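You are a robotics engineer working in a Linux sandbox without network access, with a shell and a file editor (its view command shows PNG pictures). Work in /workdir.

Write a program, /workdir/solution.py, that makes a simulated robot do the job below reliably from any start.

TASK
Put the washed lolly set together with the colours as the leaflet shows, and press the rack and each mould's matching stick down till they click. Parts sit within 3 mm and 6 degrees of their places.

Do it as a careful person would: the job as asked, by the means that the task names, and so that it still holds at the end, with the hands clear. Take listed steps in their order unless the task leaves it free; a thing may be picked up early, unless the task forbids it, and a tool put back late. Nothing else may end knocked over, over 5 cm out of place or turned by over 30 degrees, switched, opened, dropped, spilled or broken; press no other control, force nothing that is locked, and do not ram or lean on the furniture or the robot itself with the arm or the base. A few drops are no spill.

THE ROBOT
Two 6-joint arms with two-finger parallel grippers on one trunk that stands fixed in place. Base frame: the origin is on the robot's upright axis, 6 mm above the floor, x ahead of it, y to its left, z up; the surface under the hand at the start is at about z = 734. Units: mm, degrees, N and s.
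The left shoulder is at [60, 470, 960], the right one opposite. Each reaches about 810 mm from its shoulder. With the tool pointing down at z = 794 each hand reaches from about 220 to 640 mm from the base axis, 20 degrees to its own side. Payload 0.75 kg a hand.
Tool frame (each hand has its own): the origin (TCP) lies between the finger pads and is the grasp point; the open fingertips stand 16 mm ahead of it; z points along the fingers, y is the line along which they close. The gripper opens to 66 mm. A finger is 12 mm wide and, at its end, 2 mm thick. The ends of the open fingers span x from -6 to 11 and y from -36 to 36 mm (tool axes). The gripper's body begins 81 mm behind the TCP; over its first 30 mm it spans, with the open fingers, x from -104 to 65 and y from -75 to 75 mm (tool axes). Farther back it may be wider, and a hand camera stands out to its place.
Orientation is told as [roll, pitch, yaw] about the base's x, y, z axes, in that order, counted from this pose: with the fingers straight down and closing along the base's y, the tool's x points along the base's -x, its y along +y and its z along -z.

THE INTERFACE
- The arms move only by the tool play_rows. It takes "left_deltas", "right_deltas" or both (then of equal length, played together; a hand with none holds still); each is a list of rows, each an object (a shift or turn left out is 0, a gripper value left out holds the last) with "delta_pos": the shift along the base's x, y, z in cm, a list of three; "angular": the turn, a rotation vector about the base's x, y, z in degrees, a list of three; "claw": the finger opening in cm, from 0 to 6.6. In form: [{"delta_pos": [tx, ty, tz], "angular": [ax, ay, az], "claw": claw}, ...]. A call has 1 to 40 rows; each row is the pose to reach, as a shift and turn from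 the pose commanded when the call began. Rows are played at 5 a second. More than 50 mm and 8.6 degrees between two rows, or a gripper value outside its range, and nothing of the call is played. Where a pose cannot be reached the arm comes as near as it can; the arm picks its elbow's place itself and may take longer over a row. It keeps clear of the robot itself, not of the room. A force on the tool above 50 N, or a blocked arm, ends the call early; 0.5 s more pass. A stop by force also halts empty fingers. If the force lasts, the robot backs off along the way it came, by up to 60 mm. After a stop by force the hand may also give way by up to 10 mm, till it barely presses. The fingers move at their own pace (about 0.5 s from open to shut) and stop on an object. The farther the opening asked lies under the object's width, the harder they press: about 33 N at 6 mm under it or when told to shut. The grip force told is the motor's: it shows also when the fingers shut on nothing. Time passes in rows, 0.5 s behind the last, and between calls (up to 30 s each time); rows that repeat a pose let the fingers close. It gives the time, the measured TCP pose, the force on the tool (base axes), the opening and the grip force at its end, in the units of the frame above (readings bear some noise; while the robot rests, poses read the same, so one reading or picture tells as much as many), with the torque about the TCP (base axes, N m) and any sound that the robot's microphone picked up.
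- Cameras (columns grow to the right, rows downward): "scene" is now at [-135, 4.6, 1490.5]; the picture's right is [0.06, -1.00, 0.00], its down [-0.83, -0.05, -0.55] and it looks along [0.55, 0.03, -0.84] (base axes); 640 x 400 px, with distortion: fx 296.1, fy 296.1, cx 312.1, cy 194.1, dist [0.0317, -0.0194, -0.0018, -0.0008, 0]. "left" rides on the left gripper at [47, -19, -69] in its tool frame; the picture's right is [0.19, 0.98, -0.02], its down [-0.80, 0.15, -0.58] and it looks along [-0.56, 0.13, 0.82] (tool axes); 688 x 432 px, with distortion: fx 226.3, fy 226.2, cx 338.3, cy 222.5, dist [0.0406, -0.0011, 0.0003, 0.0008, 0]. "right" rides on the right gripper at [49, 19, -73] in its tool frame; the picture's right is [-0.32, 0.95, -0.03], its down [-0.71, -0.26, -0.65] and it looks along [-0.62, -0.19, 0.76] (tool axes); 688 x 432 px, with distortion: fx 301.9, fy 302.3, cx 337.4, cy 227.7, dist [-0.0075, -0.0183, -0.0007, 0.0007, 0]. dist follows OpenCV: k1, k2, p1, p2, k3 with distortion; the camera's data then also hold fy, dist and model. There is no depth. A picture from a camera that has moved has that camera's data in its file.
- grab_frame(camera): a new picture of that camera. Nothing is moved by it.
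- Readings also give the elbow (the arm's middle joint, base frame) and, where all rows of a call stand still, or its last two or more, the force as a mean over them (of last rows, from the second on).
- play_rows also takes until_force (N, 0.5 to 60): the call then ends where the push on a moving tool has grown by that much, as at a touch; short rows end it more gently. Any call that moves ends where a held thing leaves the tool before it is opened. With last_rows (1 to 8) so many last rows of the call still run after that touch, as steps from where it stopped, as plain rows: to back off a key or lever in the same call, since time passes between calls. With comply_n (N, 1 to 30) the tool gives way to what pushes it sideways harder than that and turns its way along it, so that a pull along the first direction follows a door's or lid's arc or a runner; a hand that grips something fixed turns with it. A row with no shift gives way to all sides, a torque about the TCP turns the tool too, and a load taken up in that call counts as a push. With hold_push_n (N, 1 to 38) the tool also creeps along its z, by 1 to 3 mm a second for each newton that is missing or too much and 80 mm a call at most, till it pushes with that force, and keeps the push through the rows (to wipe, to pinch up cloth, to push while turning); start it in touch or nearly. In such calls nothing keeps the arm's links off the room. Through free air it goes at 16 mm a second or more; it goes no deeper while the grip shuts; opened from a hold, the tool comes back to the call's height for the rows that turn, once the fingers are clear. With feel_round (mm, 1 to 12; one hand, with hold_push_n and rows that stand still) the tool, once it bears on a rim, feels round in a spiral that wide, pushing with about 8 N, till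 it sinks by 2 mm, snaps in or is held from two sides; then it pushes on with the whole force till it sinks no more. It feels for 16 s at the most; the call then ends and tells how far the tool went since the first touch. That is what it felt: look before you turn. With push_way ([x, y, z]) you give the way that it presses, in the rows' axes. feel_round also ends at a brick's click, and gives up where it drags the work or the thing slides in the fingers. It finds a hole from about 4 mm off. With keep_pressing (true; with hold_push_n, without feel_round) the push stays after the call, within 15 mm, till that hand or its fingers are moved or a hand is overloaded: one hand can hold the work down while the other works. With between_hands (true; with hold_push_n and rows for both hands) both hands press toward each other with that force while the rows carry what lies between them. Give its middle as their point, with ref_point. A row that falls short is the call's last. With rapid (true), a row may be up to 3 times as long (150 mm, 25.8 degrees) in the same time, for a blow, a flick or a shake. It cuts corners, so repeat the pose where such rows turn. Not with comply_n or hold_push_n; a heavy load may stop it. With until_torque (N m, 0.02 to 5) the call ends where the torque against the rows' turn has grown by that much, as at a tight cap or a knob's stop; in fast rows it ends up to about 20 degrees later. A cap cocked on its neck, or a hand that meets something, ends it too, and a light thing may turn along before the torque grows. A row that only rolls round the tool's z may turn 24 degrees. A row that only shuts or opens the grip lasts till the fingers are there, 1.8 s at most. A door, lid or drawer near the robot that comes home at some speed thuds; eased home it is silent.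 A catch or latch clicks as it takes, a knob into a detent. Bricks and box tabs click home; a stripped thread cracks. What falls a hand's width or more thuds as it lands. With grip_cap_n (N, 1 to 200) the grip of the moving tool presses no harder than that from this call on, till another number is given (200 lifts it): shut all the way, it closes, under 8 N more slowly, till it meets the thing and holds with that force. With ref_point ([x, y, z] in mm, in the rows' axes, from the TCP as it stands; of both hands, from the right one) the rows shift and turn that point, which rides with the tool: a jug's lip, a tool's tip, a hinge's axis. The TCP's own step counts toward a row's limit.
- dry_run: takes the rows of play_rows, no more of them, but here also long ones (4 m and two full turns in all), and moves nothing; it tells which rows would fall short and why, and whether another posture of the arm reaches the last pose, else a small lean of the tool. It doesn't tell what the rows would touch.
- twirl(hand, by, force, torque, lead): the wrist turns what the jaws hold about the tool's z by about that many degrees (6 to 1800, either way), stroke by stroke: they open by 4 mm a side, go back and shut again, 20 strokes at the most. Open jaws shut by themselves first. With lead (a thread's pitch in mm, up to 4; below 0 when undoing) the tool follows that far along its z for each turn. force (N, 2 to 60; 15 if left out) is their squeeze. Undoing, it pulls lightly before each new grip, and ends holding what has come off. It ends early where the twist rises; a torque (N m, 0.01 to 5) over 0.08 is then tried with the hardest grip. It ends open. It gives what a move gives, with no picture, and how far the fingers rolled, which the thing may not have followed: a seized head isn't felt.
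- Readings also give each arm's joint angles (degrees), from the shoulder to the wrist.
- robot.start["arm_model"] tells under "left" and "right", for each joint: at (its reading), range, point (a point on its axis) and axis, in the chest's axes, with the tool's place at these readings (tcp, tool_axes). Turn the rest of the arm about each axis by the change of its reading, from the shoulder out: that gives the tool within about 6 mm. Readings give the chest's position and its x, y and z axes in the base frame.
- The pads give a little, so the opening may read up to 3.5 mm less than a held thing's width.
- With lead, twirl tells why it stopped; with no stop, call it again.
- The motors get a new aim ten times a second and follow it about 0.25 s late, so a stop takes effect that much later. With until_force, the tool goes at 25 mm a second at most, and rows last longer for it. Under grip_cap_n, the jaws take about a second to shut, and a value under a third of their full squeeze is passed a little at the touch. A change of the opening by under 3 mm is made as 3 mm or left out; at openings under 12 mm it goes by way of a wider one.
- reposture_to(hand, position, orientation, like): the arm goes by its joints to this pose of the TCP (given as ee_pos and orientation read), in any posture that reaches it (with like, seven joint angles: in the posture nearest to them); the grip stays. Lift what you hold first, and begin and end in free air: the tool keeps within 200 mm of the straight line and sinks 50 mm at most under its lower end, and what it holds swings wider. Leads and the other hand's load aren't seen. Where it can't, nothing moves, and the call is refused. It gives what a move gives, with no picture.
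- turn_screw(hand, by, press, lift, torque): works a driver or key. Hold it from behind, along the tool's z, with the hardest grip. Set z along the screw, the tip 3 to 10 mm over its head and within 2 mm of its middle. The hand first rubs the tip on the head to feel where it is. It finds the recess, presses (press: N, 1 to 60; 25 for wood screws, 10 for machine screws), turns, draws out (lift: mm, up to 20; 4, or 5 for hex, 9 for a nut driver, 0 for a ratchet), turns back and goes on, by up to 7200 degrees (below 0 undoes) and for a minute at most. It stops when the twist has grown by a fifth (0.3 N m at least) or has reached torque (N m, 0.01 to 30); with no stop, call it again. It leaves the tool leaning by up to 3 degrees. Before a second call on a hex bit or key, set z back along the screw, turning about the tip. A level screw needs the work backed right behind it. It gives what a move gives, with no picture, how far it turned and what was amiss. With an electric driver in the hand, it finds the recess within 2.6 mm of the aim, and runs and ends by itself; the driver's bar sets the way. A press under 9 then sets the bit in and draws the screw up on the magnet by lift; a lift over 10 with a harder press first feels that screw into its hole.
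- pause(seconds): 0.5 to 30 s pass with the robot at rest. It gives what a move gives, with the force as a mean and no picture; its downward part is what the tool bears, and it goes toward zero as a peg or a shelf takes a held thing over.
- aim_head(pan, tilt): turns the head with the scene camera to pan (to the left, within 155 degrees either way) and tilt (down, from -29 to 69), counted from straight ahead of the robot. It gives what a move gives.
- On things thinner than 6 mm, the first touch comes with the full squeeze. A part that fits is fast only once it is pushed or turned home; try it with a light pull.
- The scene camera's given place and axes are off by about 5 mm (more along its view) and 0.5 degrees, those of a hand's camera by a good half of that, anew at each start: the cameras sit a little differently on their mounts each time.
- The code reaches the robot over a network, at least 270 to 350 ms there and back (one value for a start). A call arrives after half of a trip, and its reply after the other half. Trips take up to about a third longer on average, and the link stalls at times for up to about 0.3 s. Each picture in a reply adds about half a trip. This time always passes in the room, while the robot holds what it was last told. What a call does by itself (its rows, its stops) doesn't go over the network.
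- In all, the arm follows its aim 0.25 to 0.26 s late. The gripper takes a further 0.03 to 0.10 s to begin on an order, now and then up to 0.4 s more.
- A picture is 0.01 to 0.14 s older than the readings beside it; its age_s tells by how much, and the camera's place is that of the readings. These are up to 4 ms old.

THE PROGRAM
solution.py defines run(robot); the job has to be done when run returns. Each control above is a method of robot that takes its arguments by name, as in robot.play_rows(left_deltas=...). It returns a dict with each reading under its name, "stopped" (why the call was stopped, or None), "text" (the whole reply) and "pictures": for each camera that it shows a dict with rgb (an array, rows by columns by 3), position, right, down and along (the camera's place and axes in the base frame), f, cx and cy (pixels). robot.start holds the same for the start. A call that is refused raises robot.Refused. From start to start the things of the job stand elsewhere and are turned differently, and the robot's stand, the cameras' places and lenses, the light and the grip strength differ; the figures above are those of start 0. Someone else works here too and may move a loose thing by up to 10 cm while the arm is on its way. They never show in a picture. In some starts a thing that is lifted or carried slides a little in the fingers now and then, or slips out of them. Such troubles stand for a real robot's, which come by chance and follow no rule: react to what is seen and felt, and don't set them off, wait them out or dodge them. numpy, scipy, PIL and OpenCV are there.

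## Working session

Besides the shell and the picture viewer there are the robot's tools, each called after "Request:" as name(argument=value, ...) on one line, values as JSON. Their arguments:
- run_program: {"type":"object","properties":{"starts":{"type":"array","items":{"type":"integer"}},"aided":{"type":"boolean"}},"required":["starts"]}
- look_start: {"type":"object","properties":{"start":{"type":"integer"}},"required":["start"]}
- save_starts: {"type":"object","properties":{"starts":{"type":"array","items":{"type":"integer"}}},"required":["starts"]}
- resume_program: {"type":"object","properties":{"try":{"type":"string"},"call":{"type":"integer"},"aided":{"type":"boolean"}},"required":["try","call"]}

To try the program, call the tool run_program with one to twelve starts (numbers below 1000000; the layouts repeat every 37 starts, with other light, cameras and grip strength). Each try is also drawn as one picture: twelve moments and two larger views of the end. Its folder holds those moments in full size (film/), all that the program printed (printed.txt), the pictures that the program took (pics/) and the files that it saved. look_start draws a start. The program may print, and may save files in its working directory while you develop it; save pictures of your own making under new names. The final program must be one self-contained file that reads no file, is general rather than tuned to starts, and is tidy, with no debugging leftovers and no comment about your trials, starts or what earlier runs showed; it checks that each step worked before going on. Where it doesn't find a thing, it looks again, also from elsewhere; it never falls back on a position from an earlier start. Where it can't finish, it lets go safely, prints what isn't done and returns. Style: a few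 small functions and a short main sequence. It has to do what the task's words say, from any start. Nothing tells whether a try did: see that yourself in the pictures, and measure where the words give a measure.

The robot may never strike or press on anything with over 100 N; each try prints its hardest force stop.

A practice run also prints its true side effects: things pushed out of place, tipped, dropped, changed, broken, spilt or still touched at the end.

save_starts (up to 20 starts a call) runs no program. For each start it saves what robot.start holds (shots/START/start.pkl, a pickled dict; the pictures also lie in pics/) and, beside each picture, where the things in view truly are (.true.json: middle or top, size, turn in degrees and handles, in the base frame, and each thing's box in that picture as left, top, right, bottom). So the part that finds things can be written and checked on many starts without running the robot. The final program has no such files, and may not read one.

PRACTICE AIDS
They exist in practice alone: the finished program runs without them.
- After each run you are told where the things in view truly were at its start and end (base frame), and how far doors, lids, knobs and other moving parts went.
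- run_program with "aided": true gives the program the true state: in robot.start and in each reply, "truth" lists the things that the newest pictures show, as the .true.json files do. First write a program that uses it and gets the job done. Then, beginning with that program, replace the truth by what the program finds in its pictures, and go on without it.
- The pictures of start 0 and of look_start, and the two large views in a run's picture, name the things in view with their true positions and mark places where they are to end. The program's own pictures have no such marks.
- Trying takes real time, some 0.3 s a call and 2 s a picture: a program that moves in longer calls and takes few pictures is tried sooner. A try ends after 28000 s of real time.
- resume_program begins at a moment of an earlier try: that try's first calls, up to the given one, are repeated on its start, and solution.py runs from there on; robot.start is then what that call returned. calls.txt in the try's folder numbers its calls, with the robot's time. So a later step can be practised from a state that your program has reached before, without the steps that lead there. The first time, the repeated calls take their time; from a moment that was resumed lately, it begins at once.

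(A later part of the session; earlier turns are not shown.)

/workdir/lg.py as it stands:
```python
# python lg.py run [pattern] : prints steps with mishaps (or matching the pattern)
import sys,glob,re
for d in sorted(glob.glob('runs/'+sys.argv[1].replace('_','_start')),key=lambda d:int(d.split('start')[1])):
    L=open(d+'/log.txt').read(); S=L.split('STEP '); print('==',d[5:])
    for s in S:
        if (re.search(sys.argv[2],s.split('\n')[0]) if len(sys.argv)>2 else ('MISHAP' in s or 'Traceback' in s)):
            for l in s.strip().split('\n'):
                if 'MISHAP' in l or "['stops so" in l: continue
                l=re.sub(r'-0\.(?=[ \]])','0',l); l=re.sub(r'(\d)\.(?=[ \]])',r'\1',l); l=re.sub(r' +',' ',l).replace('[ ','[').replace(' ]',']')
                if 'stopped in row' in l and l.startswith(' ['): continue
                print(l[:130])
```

Request:
run_program(starts=[13,26,31,8,9,10,11,12,14,15])

```text
start 13: the program ran to its end; ended at 1322 s after 566 calls; force stops 0; side effects: none; picture: runs/030_start13/film.png
truly, at the start (base frame, mm): lolly stand middle [550.0, 47.0, 776.0], turned -93.0 degrees; yellow lolly mould middle [590.0, 305.0, 775.0], turned 132.0 degrees; green lolly mould middle [594.0, 230.0, 775.0], turned -96.0 degrees; red lolly mould middle [508.0, 315.0, 775.0], turned 7.0 degrees; purple lolly mould middle [386.0, 295.0, 775.0], turned 37.0 degrees; orange lolly mould middle [451.0, 245.0, 775.0], turned 12.0 degrees; blue lolly mould middle [686.0, 252.0, 775.0], turned 33.0 degrees; lolly rack middle [370.0, 69.0, 752.0], turned -95.0 degrees; yellow lolly stick middle [263.0, -227.0, 760.0], turned -109.0 degrees; green lolly stick middle [344.0, -84.0, 760.0], turned -64.0 degrees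; red lolly stick middle [558.0, -162.0, 760.0], turned 42.0 degrees; purple lolly stick middle [568.0, -292.0, 760.0], turned -99.0 degrees; orange lolly stick middle [593.0, -214.0, 760.0], turned -42.0 degrees; blue lolly stick middle [577.0, -97.0, 754.0], turned -176.0 degrees; stick block middle [425.0, -194.0, 799.0], turned 81.0 degrees; pump collar middle [438.0, 348.0, 754.0], turned 116.0 degrees
truly, at the end (base frame, mm): lolly stand middle [357.0, 0.0, 776.0], turned -90.0 degrees; yellow lolly mould middle [324.0, 63.0, 784.0], turned 90.0 degrees; green lolly mould middle [325.0, 1.0, 784.0], turned -90.0 degrees; red lolly mould middle [324.0, -64.0, 784.0], turned -90.0 degrees; purple lolly mould middle [388.0, 64.0, 784.0], turned -89.0 degrees; orange lolly mould middle [389.0, 1.0, 784.0], turned -90.0 degrees; blue lolly mould middle [388.0, -64.0, 784.0], turned -90.0 degrees; lolly rack middle [357.0, 0.0, 816.0], turned -90.0 degrees; yellow lolly stick middle [324.0, 63.0, 813.0], turned 91.0 degrees; green lolly stick middle [325.0, 1.0, 813.0], turned 89.0 degrees; red lolly stick middle [324.0, -64.0, 813.0], turned 90.0 degrees; purple lolly stick middle [388.0, 64.0, 813.0], turned 91.0 degrees; orange lolly stick middle [389.0, 1.0, 813.0], turned -90.0 degrees; blue lolly stick middle [388.0, -64.0, 813.0], turned -90.0 degrees; green pump head middle [340.0, 451.0, 748.0], turned -66.0 degrees; drive plate middle [359.0, -519.0, 766.0], turned -133.0 degrees
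MB 347 real 1769 cpu 246 mishaps 0 The lolly set is put together.

start 26: the program ran to its end; ended at 1348 s after 593 calls; force stops 0; side effects: none; picture: runs/030_start26/film.png
truly, at the start (base frame, mm): lolly stand middle [565.0, 9.0, 781.0], turned -14.0 degrees; yellow lolly mould middle [373.0, 327.0, 780.0], turned -8.0 degrees; green lolly mould middle [701.0, 193.0, 780.0], turned 167.0 degrees; red lolly mould middle [621.0, 192.0, 780.0], turned -142.0 degrees; purple lolly mould middle [485.0, 227.0, 780.0], turned 167.0 degrees; orange lolly mould middle [543.0, 207.0, 780.0], turned 81.0 degrees; blue lolly mould middle [405.0, 240.0, 780.0], turned 71.0 degrees; lolly rack middle [368.0, 18.0, 758.0], turned -102.0 degrees; yellow lolly stick middle [401.0, -328.0, 766.0], turned 56.0 degrees; green lolly stick middle [499.0, -140.0, 766.0], turned 46.0 degrees; red lolly stick middle [532.0, -297.0, 766.0], turned -35.0 degrees; purple lolly stick middle [243.0, -261.0, 766.0], turned -139.0 degrees; orange lolly stick middle [283.0, -158.0, 766.0], turned -62.0 degrees; blue lolly stick middle [596.0, -127.0, 766.0], turned -59.0 degrees; stick block middle [405.0, -233.0, 803.0], turned -103.0 degrees; pump collar middle [522.0, 314.0, 761.0], turned 105.0 degrees
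truly, at the end (base frame, mm): lolly stand middle [368.0, 7.0, 781.0], turned 0.0 degrees; yellow lolly mould middle [308.0, -24.0, 788.0], turned -179.0 degrees; green lolly mould middle [369.0, -22.0, 788.0], turned -180.0 degrees; red lolly mould middle [429.0, -24.0, 788.0], turned -180.0 degrees; purple lolly mould middle [307.0, 36.0, 788.0], turned 1.0 degrees; orange lolly mould middle [367.0, 37.0, 788.0], turned 2.0 degrees; blue lolly mould middle [428.0, 37.0, 788.0], turned 1.0 degrees; lolly rack middle [368.0, 7.0, 818.0], turned 0.0 degrees; yellow lolly stick middle [307.0, -24.0, 816.0], turned 0.0 degrees; green lolly stick middle [368.0, -22.0, 816.0], turned 0.0 degrees; red lolly stick middle [428.0, -24.0, 816.0], turned -179.0 degrees; purple lolly stick middle [308.0, 36.0, 816.0], turned 1.0 degrees; orange lolly stick middle [368.0, 37.0, 815.0], turned 1.0 degrees; blue lolly stick middle [428.0, 37.0, 816.0], turned 1.0 degrees; drive plate middle [250.0, -454.0, 775.0], turned -104.0 degrees; spinner basket middle [411.0, -536.0, 776.0], turned -111.0 degrees
MB 350 real 1937 cpu 239 mishaps 1 The lolly set is put together.

start 31: the program ran to its end; ended at 1361 s after 613 calls; force stops 0; side effects: none; picture: runs/030_start31/film.png
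truly, at the start (base frame, mm): lolly stand middle [562.0, 42.0, 770.0], turned 75.0 degrees; purple lolly mould middle [457.0, 375.0, 769.0], turned 175.0 degrees; yellow lolly mould middle [501.0, 228.0, 769.0], turned 17.0 degrees; orange lolly mould middle [484.0, 302.0, 769.0], turned 13.0 degrees; green lolly mould middle [443.0, 229.0, 769.0], turned -92.0 degrees; blue lolly mould middle [578.0, 308.0, 769.0], turned 42.0 degrees; red lolly mould middle [602.0, 222.0, 769.0], turned 58.0 degrees; lolly rack middle [363.0, 14.0, 749.0], turned -87.0 degrees; purple lolly stick middle [635.0, -220.0, 756.0], turned -98.0 degrees; yellow lolly stick middle [341.0, -171.0, 756.0], turned 145.0 degrees; orange lolly stick middle [643.0, -146.0, 756.0], turned -160.0 degrees; green lolly stick middle [556.0, -250.0, 755.0], turned -30.0 degrees; blue lolly stick middle [442.0, -237.0, 756.0], turned -116.0 degrees; red lolly stick middle [587.0, -119.0, 756.0], turned 46.0 degrees; spinner bowl middle [436.0, -700.0, 776.0], turned -86.0 degrees; idler gear middle [314.0, -619.0, 746.0], turned -48.0 degrees
truly, at the end (base frame, mm): lolly stand middle [355.0, 20.0, 770.0], turned 91.0 degrees; purple lolly mould middle [325.0, 77.0, 777.0], turned 91.0 degrees; yellow lolly mould middle [327.0, 21.0, 777.0], turned 93.0 degrees; orange lolly mould middle [328.0, -35.0, 777.0], turned 92.0 degrees; green lolly mould middle [381.0, 78.0, 777.0], turned -89.0 degrees; blue lolly mould middle [383.0, 22.0, 777.0], turned -89.0 degrees; red lolly mould middle [385.0, -36.0, 777.0], turned -88.0 degrees; lolly rack middle [355.0, 20.0, 805.0], turned -89.0 degrees; purple lolly stick middle [325.0, 76.0, 802.0], turned 91.0 degrees; yellow lolly stick middle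 [327.0, 20.0, 802.0], turned 92.0 degrees; orange lolly stick middle [328.0, -36.0, 802.0], turned -90.0 degrees; green lolly stick middle [381.0, 78.0, 803.0], turned 91.0 degrees; blue lolly stick middle [383.0, 22.0, 802.0], turned -89.0 degrees; red lolly stick middle [384.0, -36.0, 802.0], turned -88.0 degrees; green pump head middle [333.0, 439.0, 747.0], turned -82.0 degrees; drive plate middle [369.0, -423.0, 766.0], turned -102.0 degrees
MB 348 real 1929 cpu 214 mishaps 1 The lolly set is put together.

start 8: the program ran to its end; ended at 1297 s after 539 calls; force stops 0; side effects: none; picture: runs/030_start8/film.png
truly, at the start (base frame, mm): lolly stand middle [588.0, 97.0, 783.0], turned -79.0 degrees; purple lolly mould middle [587.0, 290.0, 782.0], turned 137.0 degrees; yellow lolly mould middle [445.0, 328.0, 782.0], turned 21.0 degrees; green lolly mould middle [571.0, 359.0, 782.0], turned 179.0 degrees; red lolly mould middle [412.0, 222.0, 782.0], turned -155.0 degrees; orange lolly mould middle [315.0, 218.0, 782.0], turned -41.0 degrees; blue lolly mould middle [351.0, 378.0, 782.0], turned 6.0 degrees; lolly rack middle [400.0, 42.0, 760.0], turned -61.0 degrees; purple lolly stick middle [343.0, -183.0, 768.0], turned -2.0 degrees; yellow lolly stick middle [634.0, -72.0, 768.0], turned 72.0 degrees; green lolly stick middle [678.0, -110.0, 765.0], turned 171.0 degrees; red lolly stick middle [479.0, -107.0, 795.0], turned -162.0 degrees; orange lolly stick middle [446.0, -248.0, 767.0], turned -85.0 degrees; blue lolly stick middle [554.0, -94.0, 795.0], turned 117.0 degrees; pump collar middle [423.0, 404.0, 763.0], turned 100.0 degrees; pump barrel middle [555.0, 442.0, 802.0], turned -81.0 degrees
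truly, at the end (base frame, mm): lolly stand middle [348.0, 40.0, 783.0], turned -90.0 degrees; purple lolly mould middle [318.0, 100.0, 790.0], turned -90.0 degrees; yellow lolly mould middle [318.0, 39.0, 790.0], turned -88.0 degrees; green lolly mould middle [319.0, -21.0, 790.0], turned 91.0 degrees; red lolly mould middle [378.0, 101.0, 790.0], turned -87.0 degrees; orange lolly mould middle [378.0, 41.0, 790.0], turned 91.0 degrees; blue lolly mould middle [380.0, -21.0, 790.0], turned 89.0 degrees; lolly rack middle [348.0, 40.0, 821.0], turned -89.0 degrees; purple lolly stick middle [318.0, 100.0, 818.0], turned -90.0 degrees; yellow lolly stick middle [318.0, 39.0, 818.0], turned 91.0 degrees; green lolly stick middle [319.0, -21.0, 818.0], turned -89.0 degrees; red lolly stick middle [378.0, 101.0, 818.0], turned -90.0 degrees; orange lolly stick middle [378.0, 41.0, 818.0], turned 91.0 degrees; blue lolly stick middle [380.0, -21.0, 818.0], turned 90.0 degrees; green pump head middle [272.0, 434.0, 757.0], turned -113.0 degrees; pump collar middle [366.0, 538.0, 763.0], turned 62.0 degrees
MB 342 real 1828 cpu 266 mishaps 0 The lolly set is put together.

start 9: the program ran to its end; ended at 2603 s after 1271 calls; force stops 3, the hardest at 50 N; side effects: lo yellow stick is still touched; picture: runs/030_start9/film.png
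truly, at the start (base frame, mm): lolly stand middle [563.0, -59.0, 775.0], turned -114.0 degrees; purple lolly mould middle [575.0, 123.0, 775.0], turned -106.0 degrees; yellow lolly mould middle [601.0, 189.0, 775.0], turned 115.0 degrees; orange lolly mould middle [411.0, 256.0, 775.0], turned -68.0 degrees; green lolly mould middle [655.0, 64.0, 775.0], turned 75.0 degrees; blue lolly mould middle [384.0, 147.0, 775.0], turned -145.0 degrees; red lolly mould middle [479.0, 225.0, 775.0], turned 30.0 degrees; lolly rack middle [397.0, -17.0, 754.0], turned -119.0 degrees; purple lolly stick middle [273.0, -314.0, 761.0], turned 69.0 degrees; yellow lolly stick middle [562.0, -261.0, 761.0], turned -96.0 degrees; orange lolly stick middle [289.0, -199.0, 761.0], turned -26.0 degrees; green lolly stick middle [557.0, -331.0, 761.0], turned -108.0 degrees; blue lolly stick middle [451.0, -199.0, 761.0], turned 54.0 degrees; red lolly stick middle [473.0, -365.0, 761.0], turned 54.0 degrees; green pump head middle [404.0, 376.0, 752.0], turned -51.0 degrees; pump collar middle [525.0, 325.0, 758.0], turned 71.0 degrees
truly, at the end (base frame, mm): lolly stand middle [373.0, -27.0, 775.0], turned -93.0 degrees; purple lolly mould middle [348.0, 31.0, 782.0], turned -93.0 degrees; yellow lolly mould middle [346.0, -25.0, 843.0], turned 89.0 degrees; orange lolly mould middle [343.0, -81.0, 782.0], turned 90.0 degrees; green lolly mould middle [403.0, 27.0, 782.0], turned 87.0 degrees; blue lolly mould middle [401.0, -27.0, 782.0], turned 87.0 degrees; red lolly mould middle [398.0, -83.0, 782.0], turned -93.0 degrees; lolly rack middle [373.0, -27.0, 810.0], turned -93.0 degrees; purple lolly stick middle [348.0, 31.0, 808.0], turned 86.0 degrees; yellow lolly stick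 middle [345.0, -25.0, 868.0], turned -93.0 degrees; orange lolly stick middle [343.0, -81.0, 807.0], turned 86.0 degrees; green lolly stick middle [403.0, 26.0, 807.0], turned -93.0 degrees; blue lolly stick middle [401.0, -28.0, 808.0], turned 88.0 degrees; red lolly stick middle [398.0, -83.0, 808.0], turned -93.0 degrees; stick block middle [423.0, -273.0, 756.0], turned -103.0 degrees; green pump head middle [404.0, 376.0, 752.0], turned -51.0 degrees
CRASH  raise SystemError('too long')
                 ^^^^^^^^^^^^^^^^^^^^^^^^^^^^^
SystemError: too long

MB 349 real 3751 cpu 282 mishaps 12 SystemError: too long

start 10: the program ran to its end; ended at 1207 s after 533 calls; force stops 0; side effects: none; picture: runs/030_start10/film.png
truly, at the start (base frame, mm): lolly stand middle [572.0, 75.0, 768.0], turned -88.0 degrees; orange lolly mould middle [461.0, 248.0, 768.0], turned -82.0 degrees; blue lolly mould middle [538.0, 326.0, 768.0], turned -97.0 degrees; green lolly mould middle [400.0, 254.0, 768.0], turned 10.0 degrees; purple lolly mould middle [312.0, 194.0, 768.0], turned 54.0 degrees; yellow lolly mould middle [563.0, 242.0, 768.0], turned 1.0 degrees; red lolly mould middle [339.0, 324.0, 768.0], turned -100.0 degrees; lolly rack middle [406.0, 30.0, 744.0], turned -89.0 degrees; orange lolly stick middle [679.0, -183.0, 752.0], turned 137.0 degrees; blue lolly stick middle [387.0, -268.0, 752.0], turned -120.0 degrees; green lolly stick middle [644.0, -97.0, 752.0], turned -58.0 degrees; purple lolly stick middle [503.0, -115.0, 759.0], turned 32.0 degrees; yellow lolly stick middle [474.0, -286.0, 752.0], turned -78.0 degrees; red lolly stick middle [607.0, -291.0, 743.0], turned -173.0 degrees; stick block middle [504.0,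 -196.0, 747.0], turned -84.0 degrees; crank grip middle [592.0, -352.0, 745.0], turned 78.0 degrees
truly, at the end (base frame, mm): lolly stand middle [354.0, 25.0, 768.0], turned -88.0 degrees; orange lolly mould middle [320.0, 88.0, 776.0], turned 93.0 degrees; blue lolly mould middle [322.0, 25.0, 776.0], turned 93.0 degrees; green lolly mould middle [326.0, -40.0, 776.0], turned 92.0 degrees; purple lolly mould middle [383.0, 92.0, 776.0], turned 92.0 degrees; yellow lolly mould middle [386.0, 27.0, 776.0], turned -89.0 degrees; red lolly mould middle [388.0, -36.0, 776.0], turned 93.0 degrees; lolly rack middle [354.0, 25.0, 808.0], turned -87.0 degrees; orange lolly stick middle [320.0, 88.0, 805.0], turned 92.0 degrees; blue lolly stick middle [322.0, 25.0, 805.0], turned -88.0 degrees; green lolly stick middle [326.0, -40.0, 805.0], turned -89.0 degrees; purple lolly stick middle [383.0, 92.0, 805.0], turned 92.0 degrees; yellow lolly stick middle [386.0, 27.0, 805.0], turned -87.0 degrees; red lolly stick middle [388.0, -36.0, 805.0], turned 93.0 degrees; green pump head middle [315.0, 446.0, 741.0], turned -32.0 degrees; pump collar middle [409.0, 458.0, 746.0], turned 149.0 degrees
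MB 346 real 1604 cpu 196 mishaps 1 The lolly set is put together.

start 11: the program ran to its end; ended at 2361 s after 1045 calls; force stops 0; side effects: none; picture: runs/030_start11/film.png
truly, at the start (base frame, mm): lolly stand middle [592.0, -26.0, 765.0], turned -99.0 degrees; orange lolly mould middle [421.0, 258.0, 765.0], turned -129.0 degrees; blue lolly mould middle [492.0, 244.0, 765.0], turned -62.0 degrees; green lolly mould middle [659.0, 260.0, 765.0], turned 18.0 degrees; purple lolly mould middle [688.0, 142.0, 765.0], turned -91.0 degrees; yellow lolly mould middle [535.0, 135.0, 765.0], turned 54.0 degrees; red lolly mould middle [416.0, 167.0, 765.0], turned 139.0 degrees; lolly rack middle [390.0, 19.0, 743.0], turned -95.0 degrees; orange lolly stick middle [306.0, -244.0, 751.0], turned -38.0 degrees; blue lolly stick middle [368.0, -147.0, 751.0], turned 130.0 degrees; green lolly stick middle [645.0, -301.0, 750.0], turned -105.0 degrees; purple lolly stick middle [582.0, -278.0, 751.0], turned 129.0 degrees; yellow lolly stick middle [570.0, -198.0, 751.0], turned -160.0 degrees; red lolly stick middle [518.0, -227.0, 778.0], turned 67.0 degrees; pump collar middle [443.0, 340.0, 746.0], turned 66.0 degrees; stick block middle [438.0, -249.0, 745.0], turned -102.0 degrees
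truly, at the end (base frame, mm): lolly stand middle [349.0, 16.0, 765.0], turned -100.0 degrees; orange lolly mould middle [330.0, 80.0, 773.0], turned -100.0 degrees; blue lolly mould middle [321.0, 21.0, 773.0], turned 82.0 degrees; green lolly mould middle [310.0, -36.0, 773.0], turned -101.0 degrees; purple lolly mould middle [388.0, 69.0, 773.0], turned -100.0 degrees; yellow lolly mould middle [378.0, 11.0, 773.0], turned -100.0 degrees; red lolly mould middle [368.0, -47.0, 773.0], turned -99.0 degrees; lolly rack middle [349.0, 16.0, 802.0], turned -100.0 degrees; orange lolly stick middle [330.0, 79.0, 799.0], turned -101.0 degrees; blue lolly stick middle [321.0, 21.0, 800.0], turned -100.0 degrees; green lolly stick middle [310.0, -37.0, 799.0], turned -101.0 degrees; purple lolly stick middle [388.0, 68.0, 799.0], turned -100.0 degrees; yellow lolly stick middle [377.0, 11.0, 800.0], turned 80.0 degrees; red lolly stick middle [368.0, -47.0, 799.0], turned -100.0 degrees; drive plate middle [315.0, -470.0, 759.0], turned -47.0 degrees; green pump head middle [425.0, 463.0, 741.0], turned -58.0 degrees
MB 345 real 2871 cpu 450 mishaps 5 The lolly set is put together.

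start 12: the program ran to its end; ended at 1392 s after 642 calls; force stops 0; side effects: none; picture: runs/030_start12/film.png
truly, at the start (base frame, mm): lolly stand middle [552.0, 136.0, 768.0], turned -102.0 degrees; purple lolly mould middle [366.0, 403.0, 767.0], turned 137.0 degrees; yellow lolly mould middle [426.0, 359.0, 767.0], turned 132.0 degrees; red lolly mould middle [628.0, 340.0, 767.0], turned -171.0 degrees; blue lolly mould middle [455.0, 278.0, 767.0], turned 22.0 degrees; orange lolly mould middle [345.0, 308.0, 767.0], turned 126.0 degrees; green lolly mould middle [604.0, 279.0, 767.0], turned -12.0 degrees; lolly rack middle [367.0, 124.0, 746.0], turned 100.0 degrees; purple lolly stick middle [333.0, -52.0, 753.0], turned -56.0 degrees; yellow lolly stick middle [400.0, -30.0, 753.0], turned 153.0 degrees; red lolly stick middle [676.0, -143.0, 753.0], turned 160.0 degrees; blue lolly stick middle [541.0, -11.0, 753.0], turned -100.0 degrees; orange lolly stick middle [581.0, -171.0, 753.0], turned -52.0 degrees; green lolly stick middle [637.0, -58.0, 753.0], turned -49.0 degrees; pump collar middle [435.0, 433.0, 749.0], turned 102.0 degrees; pump barrel middle [570.0, 492.0, 788.0], turned -116.0 degrees
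truly, at the end (base frame, mm): lolly stand middle [349.0, 82.0, 768.0], turned -89.0 degrees; purple lolly mould middle [319.0, 141.0, 775.0], turned 94.0 degrees; yellow lolly mould middle [320.0, 82.0, 775.0], turned 92.0 degrees; red lolly mould middle [321.0, 24.0, 775.0], turned 97.0 degrees; blue lolly mould middle [377.0, 142.0, 775.0], turned 93.0 degrees; orange lolly mould middle [378.0, 84.0, 775.0], turned 93.0 degrees; green lolly mould middle [380.0, 24.0, 775.0], turned -88.0 degrees; lolly rack middle [349.0, 82.0, 805.0], turned 91.0 degrees; purple lolly stick middle [319.0, 140.0, 802.0], turned 92.0 degrees; yellow lolly stick middle [320.0, 83.0, 802.0], turned -90.0 degrees; red lolly stick middle [321.0, 24.0, 802.0], turned 92.0 degrees; blue lolly stick middle [377.0, 143.0, 802.0], turned -89.0 degrees; orange lolly stick middle [378.0, 84.0, 802.0], turned 92.0 degrees; green lolly stick middle [380.0, 24.0, 802.0], turned 91.0 degrees; green pump head middle [339.0, 551.0, 744.0], turned -24.0 degrees; pump collar middle [435.0, 433.0, 749.0], turned 102.0 degrees
MB 345 real 1954 cpu 240 mishaps 3 The lolly set is put together.

start 14: the program ran to its end; ended at 2258 s after 1066 calls; force stops 0; side effects: lo orange stick on the floor; picture: runs/030_start14/film.png
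truly, at the start (base frame, mm): lolly stand middle [597.0, -67.0, 770.0], turned -92.0 degrees; purple lolly mould middle [359.0, 104.0, 770.0], turned 13.0 degrees; yellow lolly mould middle [584.0, 192.0, 770.0], turned 174.0 degrees; orange lolly mould middle [484.0, 256.0, 770.0], turned -23.0 degrees; green lolly mould middle [680.0, 188.0, 770.0], turned -69.0 degrees; blue lolly mould middle [414.0, 174.0, 770.0], turned 112.0 degrees; red lolly mould middle [542.0, 120.0, 770.0], turned -159.0 degrees; lolly rack middle [430.0, -60.0, 748.0], turned -104.0 degrees; purple lolly stick middle [412.0, -307.0, 783.0], turned -22.0 degrees; yellow lolly stick middle [476.0, 97.0, 755.0], turned -5.0 degrees; orange lolly stick middle [354.0, -184.0, 754.0], turned -168.0 degrees; green lolly stick middle [328.0, -329.0, 755.0], turned -48.0 degrees; blue lolly stick middle [667.0, -227.0, 755.0], turned -72.0 degrees; red lolly stick middle [663.0, -322.0, 755.0], turned 154.0 degrees; green pump head middle [371.0, 311.0, 745.0], turned -108.0 degrees; stick block middle [493.0, -280.0, 750.0], turned -99.0 degrees
truly, at the end (base frame, mm): lolly stand middle [377.0, 14.0, 770.0], turned -91.0 degrees; purple lolly mould middle [349.0, 76.0, 778.0], turned -91.0 degrees; yellow lolly mould middle [348.0, 15.0, 778.0], turned 90.0 degrees; orange lolly mould middle [347.0, -45.0, 778.0], turned 89.0 degrees; green lolly mould middle [407.0, 75.0, 778.0], turned -90.0 degrees; blue lolly mould middle [408.0, 12.0, 778.0], turned -91.0 degrees; red lolly mould middle [406.0, -48.0, 778.0], turned -91.0 degrees; lolly rack middle [377.0, 14.0, 808.0], turned -91.0 degrees; purple lolly stick middle [348.0, 76.0, 805.0], turned -90.0 degrees; yellow lolly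 stick middle [347.0, 15.0, 806.0], turned -90.0 degrees; green lolly stick middle [407.0, 75.0, 806.0], turned 89.0 degrees; blue lolly stick middle [408.0, 12.0, 805.0], turned -91.0 degrees; red lolly stick middle [406.0, -47.0, 806.0], turned -92.0 degrees; pump collar middle [452.0, 405.0, 750.0], turned 86.0 degrees; drip grid middle [405.0, 555.0, 745.0], turned -75.0 degrees; drive plate middle [442.0, -559.0, 764.0], turned -110.0 degrees
MB 345 real 2724 cpu 358 mishaps 17 Not in place: orange stick

start 15: the program ran to its end; ended at 1219 s after 539 calls; force stops 0; side effects: none; picture: runs/030_start15/film.png
truly, at the start (base frame, mm): lolly stand middle [585.0, 37.0, 783.0], turned 108.0 degrees; purple lolly mould middle [652.0, 341.0, 783.0], turned 124.0 degrees; yellow lolly mould middle [582.0, 230.0, 783.0], turned -143.0 degrees; red lolly mould middle [528.0, 186.0, 783.0], turned -84.0 degrees; blue lolly mould middle [570.0, 301.0, 783.0], turned 72.0 degrees; orange lolly mould middle [428.0, 315.0, 783.0], turned -141.0 degrees; green lolly mould middle [386.0, 222.0, 783.0], turned 145.0 degrees; lolly rack middle [376.0, 19.0, 762.0], turned -102.0 degrees; purple lolly stick middle [614.0, -131.0, 769.0], turned -83.0 degrees; yellow lolly stick middle [530.0, -113.0, 769.0], turned 68.0 degrees; red lolly stick middle [636.0, -209.0, 769.0], turned 176.0 degrees; blue lolly stick middle [486.0, -285.0, 769.0], turned -54.0 degrees; orange lolly stick middle [326.0, -239.0, 769.0], turned -124.0 degrees; green lolly stick middle [346.0, -159.0, 769.0], turned -168.0 degrees; pump piston middle [513.0, 380.0, 779.0], turned -76.0 degrees; pump barrel middle [572.0, 394.0, 804.0], turned -76.0 degrees
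truly, at the end (base frame, mm): lolly stand middle [377.0, 23.0, 783.0], turned 92.0 degrees; purple lolly mould middle [346.0, 80.0, 791.0], turned 92.0 degrees; yellow lolly mould middle [348.0, 22.0, 791.0], turned -87.0 degrees; red lolly mould middle [351.0, -36.0, 791.0], turned -87.0 degrees; blue lolly mould middle [403.0, 81.0, 791.0], turned -87.0 degrees; orange lolly mould middle [405.0, 24.0, 791.0], turned -89.0 degrees; green lolly mould middle [407.0, -33.0, 791.0], turned -90.0 degrees; lolly rack middle [377.0, 23.0, 819.0], turned -88.0 degrees; purple lolly stick middle [346.0, 81.0, 817.0], turned 92.0 degrees; yellow lolly stick middle [348.0, 22.0, 817.0], turned 92.0 degrees; red lolly stick middle [351.0, -37.0, 817.0], turned 90.0 degrees; blue lolly stick middle [403.0, 81.0, 816.0], turned 91.0 degrees; orange lolly stick middle [405.0, 24.0, 816.0], turned 91.0 degrees; green lolly stick middle [407.0, -33.0, 816.0], turned 90.0 degrees; pump collar middle [363.0, 485.0, 765.0], turned 75.0 degrees; green pump head middle [282.0, 424.0, 760.0], turned -100.0 degrees
MB 343 real 1713 cpu 184 mishaps 0 The lolly set is put together.
```

```bash
cd /workdir && python lg.py 030_9 | head -90
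```

```text
== 030_start9
put_in green mould 269 586.8
 pick green mould left 37.5 322 [0.8 -0.2 -0.5 648.4 71.6 779.7]
 see green mould 1 0.79 [0.6 -1.1 0 0 0 0.2] 272
 see green mould 1 0.33 [-0.3 3 0 0 0 -0.8] 274
the green mould is not where it was
 search green mould [654.8 70.6 772] 3 0.82 [0 0 1 654.1 71.2 742.8] 283
 pick green mould left 43.6 322 [0.8 -0.2 -0.5 648.6 72.2 780.2]
 see green mould 1 0.7 [-0.1 0.2 0 0 0 0.3] 285
 see green mould 1 0.44 [-0.4 0.3 0 0 0 -1.9] 287
 shut left green mould 34.3 37.3 0 [0 -0.7 -0.9 0.6 0.1 -0.1] 291 637.7
 meet 26.7 59 [0 1 -0.1]
 see green mould 2 0.72 [-0.2 -0.4 0.1 -0.3 -0.4 1.3] 296
 see green mould 3 0.64 [0 -0.1 0 0 0.1 1.1] 298
 shut right green mould 23.1 24.8 0 [0.8 -0.6 -0.7 0.1 0 -0.3] 300 660.1
 meet 12.9 42 [0 1 -0.1]
 see green mould 2 0.68 [0.4 0.9 -0.8 0.9 -0.4 -1.2] 306
 see green mould 3 0.73 [0.3 0 -0.3 -0.3 -0.1 0.1] 308
 shut left green mould 27.4 31.7 0 [-0.6 0.5 0.9 0 -0.4 -0.1] 310 679.5
 see rack 2 0.96 [0.3 0.3 0 0 0 0.1] 316
 see green mould 2 0.61 [-2.1 -1 0.7 -1.2 1.2 -0.6] 316
 down [-0.8 -0.9 -0.1 -0.3 0.1 0] [5.7 -9.5 11.1]
 see rack 2 0.96 [-0.1 -0.1 0 0 0 0] 325
 see green mould 2 0.82 [0.1 -0.1 0.5 0 -0.1 0.2] 325
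SEATED green mould [-0.8 -0.9 0.3 -0.2 0.1 0.1] 325 707.6
put_in yellow stick 486 1120.8
 pick yellow stick right 24.6 1811 [0.4 -0.2 -0.9 575.7 -255.3 775.4]
 see yellow stick 1 0.99 [-0.4 0.2 0.4 0 -0.1 0] 488
 see yellow stick 1 0.95 [-0.2 -0.1 -0.2 0 -0.1 0.1] 490
 shut right yellow stick 5.9 7.2 0 [-1.2 0.1 -0.6 0.1 0.1 -0.1] 492 1140.8
 meet 10.7 1137 [0.1 0.8 0.6]
 ROUTE right 0.08 493
 see yellow stick 2 0.96 [0.3 0 -0.4 -1 0.2 0.9] 498
 see yellow stick 3 0.95 [0.2 0 0.6 0.3 0.2 0] 500
 shut left yellow stick 9.9 11.2 0 [-0.2 0.2 -0.4 0.2 -0.1 0.1] 502 1170.0
 see rack 2 0.97 [0.4 0.3 0 0 0 0] 509
 see yellow stick 2 0.93 [-0.4 -0.1 0 -0.1 -0.3 0.8] 509
 in [1.5 1.2 18.1 0.2 -0.7 -0.3] [3.7 -7.8 8.7]
 down [0.8 0.2 8 -0.2 -0.4 0.2] [10 -19.3 -1.4]
 pressed False [-1.7 -1.7 4.5 -0.4 -0.2 0.5] [-0.3 0.1 -4.4]
 [533 t1226.3] None ['heard: snap']
 LAG left [0.8 -0.6 10.1] 6 [-2.5 5.4 -5.1] 534
 search yellow stick [349.4 -20.7 822] 3 0.98 [0 -0.1 1 349 -20.1 816.7] 541
 see yellow stick 1 0.93 [0.2 0 0 0 0 -0.3] 543
 press_home yellow stick False
the yellow stick hasn't clicked
 search yellow stick [348.9 -20.4 822] 3 0.98 [0 0 1 349 -21.8 815.5] 565
SEATED yellow stick [-0.6 -2 0.6 0.2 0 -1.4] 565 1283.1
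 pick yellow stick right 12.7 9 [0 0 -1 348.7 -24.7 840.2]
 see yellow stick 1 0.98 [-0.3 0 0 0 0 0] 568
 see yellow stick 1 0.99 [-0.2 -0.2 0 0 0 -0.4] 570
 shut right yellow stick 9.9 11.2 0 [0.4 0.4 -0.7 -0.3 0.9 -0.2] 577 1312.3
 see rack 2 0.96 [-0.5 -1.7 0 0 0 0] 584
 see yellow stick 2 0.52 [0.5 -0.1 -0.4 0.7 0.6 -0.2] 584
 in [0.8 0.9 10.2 0 0 0] [2 3.1 3.9]
 down [0.4 -1.1 3.6 -0.1 -0.2 -0.1] [2.8 2.9 3.1]
 pressed False [-3.3 0.9 -3.9 0.1 0.6 0] [-6.2 -10.1 -1.7]
 search yellow stick [348.3 -25.2 822] 3 0.99 [0 0 1 348 -23.9 815.5] 614
 see yellow stick 1 1.0 [0 0.3 0 0 0 0.2] 617
the right arm stopped: stopped in row 2 (right hand): the force on the tool passed its limit at 50 N (the readings are from after 
 search yellow stick [347.7 -23.9 822] 3 0.98 [0 0 1 348 -24.3 815.6] 638
SEATED yellow stick [-2.4 1.2 0.7 -0.4 0 -0.9] 638 1432.9
 pick yellow stick right 16.5 7 [0 0.3 -0.9 347.9 -23.7 840.9]
 see yellow stick 1 0.98 [-0.4 0 0 0 0 -0.1] 641
 see yellow stick 1 1.0 [0 0.2 0 0 0 0.1] 643
 shut right yellow stick 9.9 11.2 0 [-0.3 0 -0.3 0.1 -0.3 0] 647 1455.5
 see rack 2 0.98 [0.4 -0.7 0 0 0 0] 652
 see yellow stick 2 0.51 [0.3 -0.1 -0.8 -1.6 -1.4 1.4] 652
 in [0.5 0.2 11.2 0.1 0.1 -0.2] [1.1 1.7 3.4]
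 down [-0.3 -0.8 0.9 0 0.2 -0.1] [1 0.3 4.5]
 pressed False [-3.8 1.1 -4.3 0.1 0.5 0.6] [-6.7 -9.7 0.8]
 search yellow stick [347.3 -26 822] 3 0.97 [0 0 1 347.4 -24.4 815.5] 678
 see yellow stick 1 1.0 [-0.2 0.1 0 0 0 -0.1] 681
 press_home yellow stick False
the yellow stick hasn't clicked
 search yellow stick [347.3 -24.6 822] 3 0.99 [0 0 1 347.3 -24.7 815.1] 703
SEATED yellow stick [-2.5 1.2 0.2 -0.1 0.6 -1.6] 703 1557.2
 pick yellow stick right 16.9 1139 [0 0.3 -0.9 346.9 -29.6 838.5]
 see yellow stick 1 1.0 [0.1 0.1 0 0 0 -0.1] 705
 see yellow stick 1 1.0 [0.1 0 0 0 0 0.4] 707
 shut right yellow stick 9.9 11.2 0 [-1.8 0.2 0.1 0.1 -0.7 0] 710 1570.1
 see rack 2 0.98 [0.4 -0.5 0 0 0 0.1] 715
 see yellow stick 2 0.6 [1.5 0 0.3 -0.3 -1.4 0.6] 715
 in [0 1 13.3 0.1 0.3 0.2] [1.3 2.1 3.6]
 down [0.6 -0.6 2.5 -0.2 -0.3 -0.2] [0.5 1 2.3]
 pressed False [-2.9 1.3 -4 0.3 0.3 0] [-4.8 -7.5 0.6]
 search yellow stick [346.6 -25.5 822] 3 1.0 [0 0 1 347 -24.2 815.4] 744
 see yellow stick 1 1.0 [0.2 0.4 0 0 0 0.1] 746
 press_home yellow stick False
the yellow stick hasn't clicked
```

```bash
cd /workdir && python lg.py 030_14 | head -120
```

```text
== 030_start14
put_in purple stick 388 874.8
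 search purple stick [412.7 -305.8 764.3] 3 0.78 [0 0 1 412.6 -305.7 790.9] 394
 pick purple stick right 13.8 1154 [-0.3 0.1 -0.9 417.4 -307.6 815.6]
 see purple stick 1 0.91 [-0.1 0 0 0 0 -0.1] 396
 see purple stick 1 0.89 [0 0.2 0 0 0 -0.2] 398
 shut right purple stick 10.8 12.1 0 [0.5 0.1 0.1 0.4 -0.8 -0.2] 404 915.5
 ROUTE right 0.21 405
 see rack 2 0.9 [-0.1 -0.1 0 0 0 0] 410
 see purple stick 2 0.83 [0.5 0 0.7 0 -0.3 0.1] 410
 in [2.5 -0.8 23.5 -0.1 -0.6 -0.2] [-1.7 -3.5 10.8]
 LAG right [0.8 2.1 10.3] 1 [1.6 2.1 11.2] 416
 pressed False [3.4 -1.2 21.7 -0.2 -0.9 -0.4] [3.8 6 11.4]
 search purple stick [346.1 81.2 814.3] 3 0.81 [0 -0.1 1 346.6 78.6 815.5] 426
 see purple stick 1 0.93 [0.4 0 0 0 0 0.4] 428
 [435 t983.9] None ['heard: snap']
 press_home purple stick True
 see rack 2 0.96 [-0.6 0.6 0 0 0 -0.2] 439
 see purple stick 2 0.93 [1.2 1.1 1.8 0 0 0.1] 439
SEATED purple stick [1.2 0.2 4.2 0.5 -4 1.3] 439 987.2
the purple stick doesn't sit right
 search rack [374.9 17.8 814.3] 3 0.88 [0 0 1 375 17.8 795.2] 447
 search purple stick [345.5 80 814.3] 3 0.88 [0 0 1 346.4 79.4 813.2] 453
SEATED purple stick [0.7 -0.5 -0.3 -1.5 -0.9 0.6] 453 1012.4
put_in red stick 492 1091.2
 pick red stick right 25.9 1576 [0.4 -0.3 -0.9 652.6 -330.8 770.3]
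 see red stick 1 0.97 [0.3 0.1 0.2 0 0 0] 494
 see red stick 1 0.93 [-0.3 -0.1 -0.2 0 -0.4 0.2] 496
 shut right red stick 6.6 7.8 0 [0.5 1.8 -0.7 -0.3 0.3 -0.3] 498 1111.7
 meet 11.9 1150 [0.1 0.7 0.7]
 see red stick 2 0.94 [0.7 0.3 1 -1.2 1.3 -0.4] 503
 see red stick 3 0.95 [0.1 0 -0.1 0.1 0.1 -0.1] 505
 shut left red stick 10.8 12.1 0 [-0.4 1.2 0.7 0.3 0.2 -0.1] 511 1135.0
 see rack 2 0.95 [0.2 -0.2 0 0 0 0] 517
 see red stick 2 0.87 [-0.4 0 -0.2 -0.5 -0.4 0.8] 517
 in [-1.6 -0.9 22.9 -0.4 0.7 0] [2.8 -3.4 14.4]
 LAG left [0.8 -1.3 9.9] 1 [2 -4.1 14] 529
 pressed False [-2.1 -1.2 20.4 -0.2 0.9 0.2] [2.2 -4.9 15.9]
 [531 t1172.6] None ["left hand out of reach, approached as far as the arm can: row 1 (row 1: the arm can't take that pose from th
the left arm stopped: out of reach
 LAG left [-0.2 9 -34.1] 6 [11 -13.8 -2.6] 534
the left arm is held up
 pick red stick right 11.9 10 [0 0 -1 405.9 -42.1 859.6]
 ROUTE right 0.4 536
 LAG left [-0.8 8.7 -12.3] 24 [8.7 0.4 3.2] 537
 see red stick 1 0.44 [-0.6 1 0 0 0 0.1] 539
 see red stick 1 0.46 [-0.7 -0.4 0 0 0 -0.4] 541
 shut right red stick 0.0 12.1 0 [-0.1 0.4 -1 0.2 0.3 0.1] 543 1200.1
the fingers have missed the red stick
 search red stick [405.2 -46.8 814.3] 3 0.87 [0 0.5 0.9 405.2 -24.6 824.2] 552
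 pick red stick left 15.1 1154 [0 -0.2 -1 405.6 -17.2 848.3]
 ROUTE left 0.4 552
 LAG left [-15.4 -4.5 -5] 24 [-0.5 0.4 2.8] 555
 see red stick 1 0.84 [-0.3 0.7 -0.2 0 0 0] 556
 see red stick 1 0.97 [-0.2 -0.3 -0.1 0.1 0 -0.1] 558
 shut left red stick 10.8 12.1 0 [-0.1 0.1 -1.1 -0.6 -0.3 0] 565 1249.4
 see rack 2 0.92 [-0.6 -0.6 0 0 0 0.1] 571
 see red stick 2 0.93 [-1.2 0 0.3 -1.3 0.4 0.4] 571
 in [2 1.1 18.9 0 -0.4 -0.3] [10.6 -13.7 -0.5]
 pressed False [1.6 1.3 16.3 -0.2 -0.3 -0.2] [-1.8 2.9 9.9]
 LAG left [1.4 7.5 6.2] 24 [8.5 -0.7 2.6] 583
 search red stick [405.4 -44.3 814.3] 3 0.91 [0 0 1 405 -43.2 829.3] 589
 see red stick 1 0.97 [-0.2 -0.1 0 0 0 0.3] 591
 [596 t1314.6] None ['heard: snap']
 press_home red stick True
 see rack 2 0.92 [1.8 0.8 0 0 0 0.4] 600
 see red stick 2 0.96 [2.9 -0.5 -12.8 -0.2 0.1 -0.1] 600
SEATED red stick [1.7 -0.8 3.3 0.5 0.4 -1] 600 1317.7
the red stick doesn't sit right
put_in orange stick 699 1507.3
 search orange stick [351.8 -179.9 764.3] 3 0.0 [0.7 -0.7 -0.4 351.4 -179.5 752.7] 705
 search orange stick [351.8 -179.9 764.3] 4 0.43 [0 0.1 1 345.3 -43.9 810.7] 713
 LAG left [-7.8 -6.8 3.5] 22 [-5.4 1.1 -5] 714
 LAG left [8.1 -4.9 -0.8] 6 [9.4 -1.8 -0.8] 722
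 LAG left [1.2 -8.1 4.9] 5 [-7.7 3.3 1.4] 724
 LAG left [-4.4 18 1.9] 8 [-8.2 1.2 -3.9] 726
 LAG left [14.3 -13.6 4.2] 5 [7.3 -5.4 -0.6] 742
the left arm is held up
 search orange stick [351.8 -179.9 764.3] 3 0.0 [0.7 -0.7 -0.4 351.4 -179.5 752.7] 750
 search orange stick [351.8 -179.9 764.3] 4 0.37 [0.2 -0.2 1 345.5 -44.9 810] 758
 LAG left [23.5 -8.3 11.8] 10 [9.3 -3.8 2.1] 759
the left arm is held up
 search orange stick [351.8 -179.9 764.3] 3 0.0 [0.6 -0.7 -0.4 349.3 -178.6 753.4] 767
 search orange stick [351.8 -179.9 764.3] 4 0.0 [0.6 -0.7 -0.4 348.4 -179.4 753.5] 775
 LAG left [13.1 -4.9 4.9] 3 [9.6 -2.3 1.8] 776
 LAG left [3.1 -10.1 6.8] 5 [-5.5 2.5 3.3] 786
 LAG left [-4.5 19.3 -0.1] 8 [-8.4 0.4 -3.8] 788
 LAG left [12.5 -12.2 14.5] 5 [8.7 -7.8 1.5] 804
the left arm is held up
 search orange stick [351.8 -179.9 764.3] 3 0.0 [0.6 -0.7 -0.4 349.7 -178.7 753.5] 812
 search orange stick [351.8 -179.9 764.3] 4 0.35 [0.1 -0.1 1 342.9 -58.3 818] 820
 LAG left [23.5 -8.4 14] 10 [9.3 -5 1.9] 821
the left arm is held up
put_in orange stick 829 1764.4
 search orange stick [351.8 -179.9 764.3] 3 0.0 [0.7 -0.7 -0.4 351.4 -179.5 752.7] 835
 search orange stick [351.8 -179.9 764.3] 4 0.37 [0.2 0.2 0.9 345.5 -44.3 807.2] 843
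 LAG left [12.7 -4.5 6.9] 3 [9.5 -3.2 2.4] 844
 LAG left [8 -6.6 -2.9] 6 [9.3 -1.8 -0.2] 852
 LAG left [1.5 -8.9 8.4] 5 [-8 2.5 1.3] 854
 LAG left [-4.6 19.5 -1.7] 8 [-9.2 -0.1 -2.1] 856
the left arm is held up
 search orange stick [351.8 -179.9 764.3] 3 0.0 [0.7 -0.7 -0.4 351.4 -179.5 752.7] 864
 search orange stick [351.8 -179.9 764.3] 4 0.36 [0.1 -0.1 1 345.2 -45.7 810.6] 872
 LAG left [4 15.5 -1.6] 11 [-7.4 3.9 -3.7] 873
 LAG left [9.4 -5.5 -3.4] 6 [9.4 -2.3 -0.8] 881
 LAG left [-1.9 -10.6 8.4] 5 [-7 2.9 2.6] 883
 LAG left [-1 21.2 -0.4] 8 [-8.9 0.8 -2.8] 885
the left arm is held up
 search orange stick [351.8 -179.9 764.3] 3 0.0 [0.7 -0.7 -0.4 351.4 -179.5 752.7] 893
 search orange stick [351.8 -179.9 764.3] 4 0.0 [0.7 -0.7 -0.4 351.4 -179.5 752.7] 901
 LAG left [3.2 15.8 -1.2] 11 [-6.1 3.6 -1.6] 902
 LAG left [7.9 -5.7 -4.5] 6 [9.4 -1.5 -0.1] 910
 LAG left [0 -8.6 7.8] 5 [-7.1 2.9 1.5] 912
 LAG left [-2.5 16.6 0.3] 8 [-9 1.4 -2.9] 914
 LAG left [13.7 -12.7 7.8] 5 [4.2 -3.7 -1.7] 930
the left arm is held up
 search orange stick [351.8 -179.9 764.3] 3 0.0 [0.7 -0.7 -0.4 351.4 -179.5 752.7] 938
 search orange stick [351.8 -179.9 764.3] 4 0.0 [0.6 -0.7 -0.4 349.8 -179.4 753] 946
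 LAG left [27 -9.7 12.7] 10 [9.1 -4.6 1.3] 947
the left arm is held up
```

```bash
cd /workdir && for d in runs/030*; do echo -n "${d#runs/030_start}: "; grep "^  in " $d/log.txt | head -7 | python -c "
import sys,re
for l in sys.stdin:
    a=[float(x) for x in re.findall(r'-?\d+\.?\d*',l)]; print(f'({a[0]:.1f} {a[1]:.1f} z{a[2]:.0f} F{a[8]:.0f})',end=' ')
print()"; done; python cj.py 030_14 411 418 | cut -c1-150; python cj.py 030_14 429 436| cut -c1-150; python cj.py 030_14 518 533 | cut -c1-150
```

```text
10: (0.0 -0.7 z11 F4) (0.5 -0.4 z12 F4) (1.2 1.5 z18 F-0) (0.9 -1.7 z12 F4) (-0.7 0.9 z12 F3) (0.5 -0.4 z12 F3) 
11: (-0.7 -1.2 z9 F4) (-0.2 -0.1 z12 F3) (-1.3 0.6 z10 F3) (-0.3 -1.3 z14 F5) (0.7 -0.5 z12 F3) (1.4 1.0 z17 F6) 
12: (-0.1 -0.6 z12 F5) (1.7 0.5 z16 F11) (-0.9 0.4 z12 F3) (1.9 -0.0 z14 F8) (-1.1 -0.4 z18 F8) (0.9 -0.4 z19 F10) 
13: (0.2 0.8 z17 F3) (1.2 0.2 z12 F3) (-0.1 -0.4 z13 F3) (-0.0 -0.3 z13 F3) (0.2 -0.4 z12 F3) (0.8 -0.0 z14 F3) 
14: (2.5 -0.8 z24 F11) (-1.3 -0.9 z22 F16) (-1.6 -0.9 z23 F14) (2.0 1.1 z19 F-0) (-0.6 -2.2 z11 F3) (-0.4 -0.3 z13 F4) 
15: (2.2 0.4 z15 F8) (1.2 0.3 z22 F11) (0.2 0.1 z14 F6) (-1.1 0.1 z19 F10) (-1.0 -0.6 z21 F15) (1.6 0.6 z14 F7) 
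26: (-0.7 1.4 z16 F8) (0.3 0.2 z17 F8) (0.8 -0.3 z16 F4) (1.2 0.2 z17 F5) (-0.8 1.0 z14 F6) (-0.6 1.9 z21 F10) 
31: (1.6 0.1 z14 F6) (-1.7 -0.7 z21 F14) (-1.3 -0.1 z13 F6) (1.5 0.6 z17 F5) (2.4 0.4 z20 F13) (1.6 0.8 z21 F15) 
8: (-1.4 -1.2 z15 F3) (0.6 0.1 z13 F3) (1.2 -0.3 z14 F4) (-0.7 0.1 z13 F4) (-0.4 -0.2 z13 F4) (1.3 -0.7 z14 F3) 
9: (-0.7 -0.5 z15 F6) (-0.2 0.2 z14 F4) (0.4 -0.5 z13 F4) (1.0 1.1 z15 F8) (1.5 1.2 z18 F9) (0.8 0.9 z10 F4) (0.5 0.2 z11 F3) 
411 r 2 p [347  68 900] q [ 58.3  45.   53.2  12.2  65.2 143.9] trail [-0.2  0.   1.6  0.1 -0.8 -0.2] F [ -7 -12  -1] 10.8
412 r 6 p [346  68 864] q [ 58.3  46.5  57.3  13.2  59.7 142.2] trail [ 0.1 -0.2  1.4  0.1 -0.7 -0. ] F [1 2 2] 10.8
413 r 2 p [348  69 864] q [ 58.2  47.   56.6  13.3  59.8 142.2] trail [ 0.1  0.2  1.6  0.4 -0.5 -0. ] F [-10 -15  -2] 10.8
414 r 2 p [348  68 864] q [ 58.1  47.   56.4  13.1  60.4 142.1] trail [ 0.1  0.2  1.4  0.3 -0.5 -0.1] F [ -9 -13   0] 10.8
415 r 5 p [349  70 860] q [ 58.2  47.3  56.9  13.4  58.8 142.1] trail [-0.1 -0.4 -0.5  0.1  0.9  0.3] F [-2 -4 11] 10.8
416 r 2 p [349  70 860] q [ 58.2  47.3  56.8  13.4  58.8 142.1] trail [-0.1 -0.6  0.2  0.4  0.2  0.1] F [ 2  2 11] 10.8
417 r 2 p [349  71 858] q [ 58.2  47.3  57.3  13.4  58.  142.1] trail [-0.1 -1.4  0.4  0.6 -0.4  0.2] F [ 4  6 11] 10.8
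418 r 2 p [348  66 841] q [ 58.2  48.7  57.6  13.   58.  142. ] trail [-0.1  0.   0.6  0.1 -0.4  0.1] F [ 0 -1  2] 20.7
429 l 6 p [342  67 880] q [ 59.5  29.3  83.6 -12.4  63.3 -25.5] trail [ 0.2  0.1  0.   0.1  0.1 -0.1] F [ 1 -3  4] 0.0
430 l 5 p [343  68 868] q [ 59.4  30.4  84.1 -12.7  62.  -24.8] trail [ 0.1 -0.2  0.3  0.2  0.1 -0.2] F [-3  3  6] 0.0
431 l 2 p [343  68 868] q [ 59.4  30.4  84.2 -12.9  61.9 -24.4] trail [ 0.2 -0.6  0.1 -0.2 -0.   0.2] F [-3  2  9] 0.0
432 l 2 p [343  68 868] q [ 59.5  30.5  84.2 -13.1  61.9 -24.4] trail [ 0.2 -1.  -0.2 -0.4 -0.   0.2] F [-2  1 12] 0.0
433 l 2 p [343  68 868] q [ 59.5  30.5  84.2 -13.1  61.9 -24.4] trail [ 0.2 -1.4 -0.5 -0.6 -0.1  0.2] F [ 1 -4 19] 0.0
434 l 2 p [343  68 868] q [ 59.5  30.5  84.3 -13.1  61.7 -24.3] trail [ 0.2 -1.8 -0.6 -0.7 -0.2  0.3] F [  4 -10  26] 0.0
435 l 2 p [342  70 866] q [ 59.5  30.4  84.7 -13.   61.8 -24.2] trail [ 0.2 -2.3 -0.5 -0.8 -0.2  0.4] F [-1 -3 26] 0.0 heard: snap
436 l 1 p [342  70 866] q [ 59.5  30.4  84.6 -13.   62.  -24.4] trail [ 0.2 -0.2  0.8 -0.1  0.2  0.2] F [-5  6  9] 0.0
518 l 3 p [404 -48 903] q [ 52.   48.3  46.7  15.   68.5 -42.6] trail [ 0.2  0.6  0.2 -0.5  0.1  0.3] F [ 4 -6  3] 10.8
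519 l 2 p [405 -47 902] q [ 51.8  48.5  46.7  15.1  68.4 -42.7] trail [ 0.2  0.8  0.3 -0.5  0.2  0.2] F [-13  15  -3] 10.8
520 l 2 p [405 -47 902] q [ 51.8  48.5  46.7  15.1  68.4 -42.7] trail [ 0.2  0.8  0.3 -0.5  0.4  0.2] F [-12  15  -2] 10.8
521 l 2 p [405 -48 902] q [ 51.8  48.4  46.9  15.1  68.1 -42.8] trail [ 0.2  0.7  0.4 -0.5  0.2  0.1] F [-3  3  2] 10.8
522 l 2 p [406 -48 902] q [ 51.6  48.5  46.9  15.7  67.9 -42.8] trail [ 0.1  0.8  0.4 -0.2 -0.   0.2] F [ 2 -2  2] 10.8
523 l 2 p [408 -46 904] q [ 51.6  48.6  46.2  15.1  68.8 -42.7] trail [ 0.1  0.8  1.1 -0.5 -0.2  0.3] F [-10  12  -2] 10.8
524 l 5 p [406 -49 878] q [ 51.9  49.2  50.1  15.7  63.6 -43.9] trail [-0.1  0.4  0.2 -0.5 -0.1  0.4] F [ 4 -3  3] 10.8
525 l 2 p [405 -49 875] q [ 51.9  49.2  50.7  15.8  63.1 -44.1] trail [-0.1  0.1  0.6 -0.  -0.6  0.2] F [ 6 -7  7] 10.8
526 l 2 p [405 -48 874] q [ 51.9  49.2  50.8  15.7  63.1 -44.1] trail [ 0.2 -0.   0.6 -0.  -1.   0.2] F [ 5 -6  7] 10.8
527 l 2 p [405 -48 874] q [ 51.9  49.2  50.8  15.8  63.3 -44.2] trail [ 0.3 -0.2  0.5  0.1 -0.9  0.1] F [-1  0  6] 10.8
528 l 5 p [406 -49 867] q [ 51.8  49.7  51.4  16.   61.9 -44.6] trail [ 0.2 -1.   0.2  0.  -0.1  0.2] F [ 3 -3 14] 10.8
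529 l 2 p [406 -49 867] q [ 51.8  49.7  51.3  16.   61.9 -44.6] trail [ 0.3 -1.   0.3 -0.1 -0.2  0.2] F [ 2 -4 14] 10.8
530 l 2 p [407 -49 864] q [ 51.7  49.9  51.4  16.3  61.5 -44.7] trail [ 0.2 -1.6  0.2  0.3 -0.3  0.2] F [ 2 -5 16] 10.8
531 l 2 p [407 -49 864] q [ 51.7  50.1  51.3  16.3  61.5 -44.9] trail [ 0.1 -1.5  0.1  0.3 -0.3  0. ] F [ 7 -9  2] 20.7 left hand out of reach, approa
532 l 2 p [407 -49 864] q [ 51.7  50.1  51.3  16.3  61.5 -44.9] trail [ 0.   1.   0.3 -0.   0.   0. ] F [ 7 -9  2] 20.7
533 r 2 p [ 358 -170  934] q [ 22.8  10.5 125.5  84.5  54.3 -53.2] trail [ 0.1  1.9 -0.2 -0.7  0.   0.2] F [ 8  4 -4] 66.0
```

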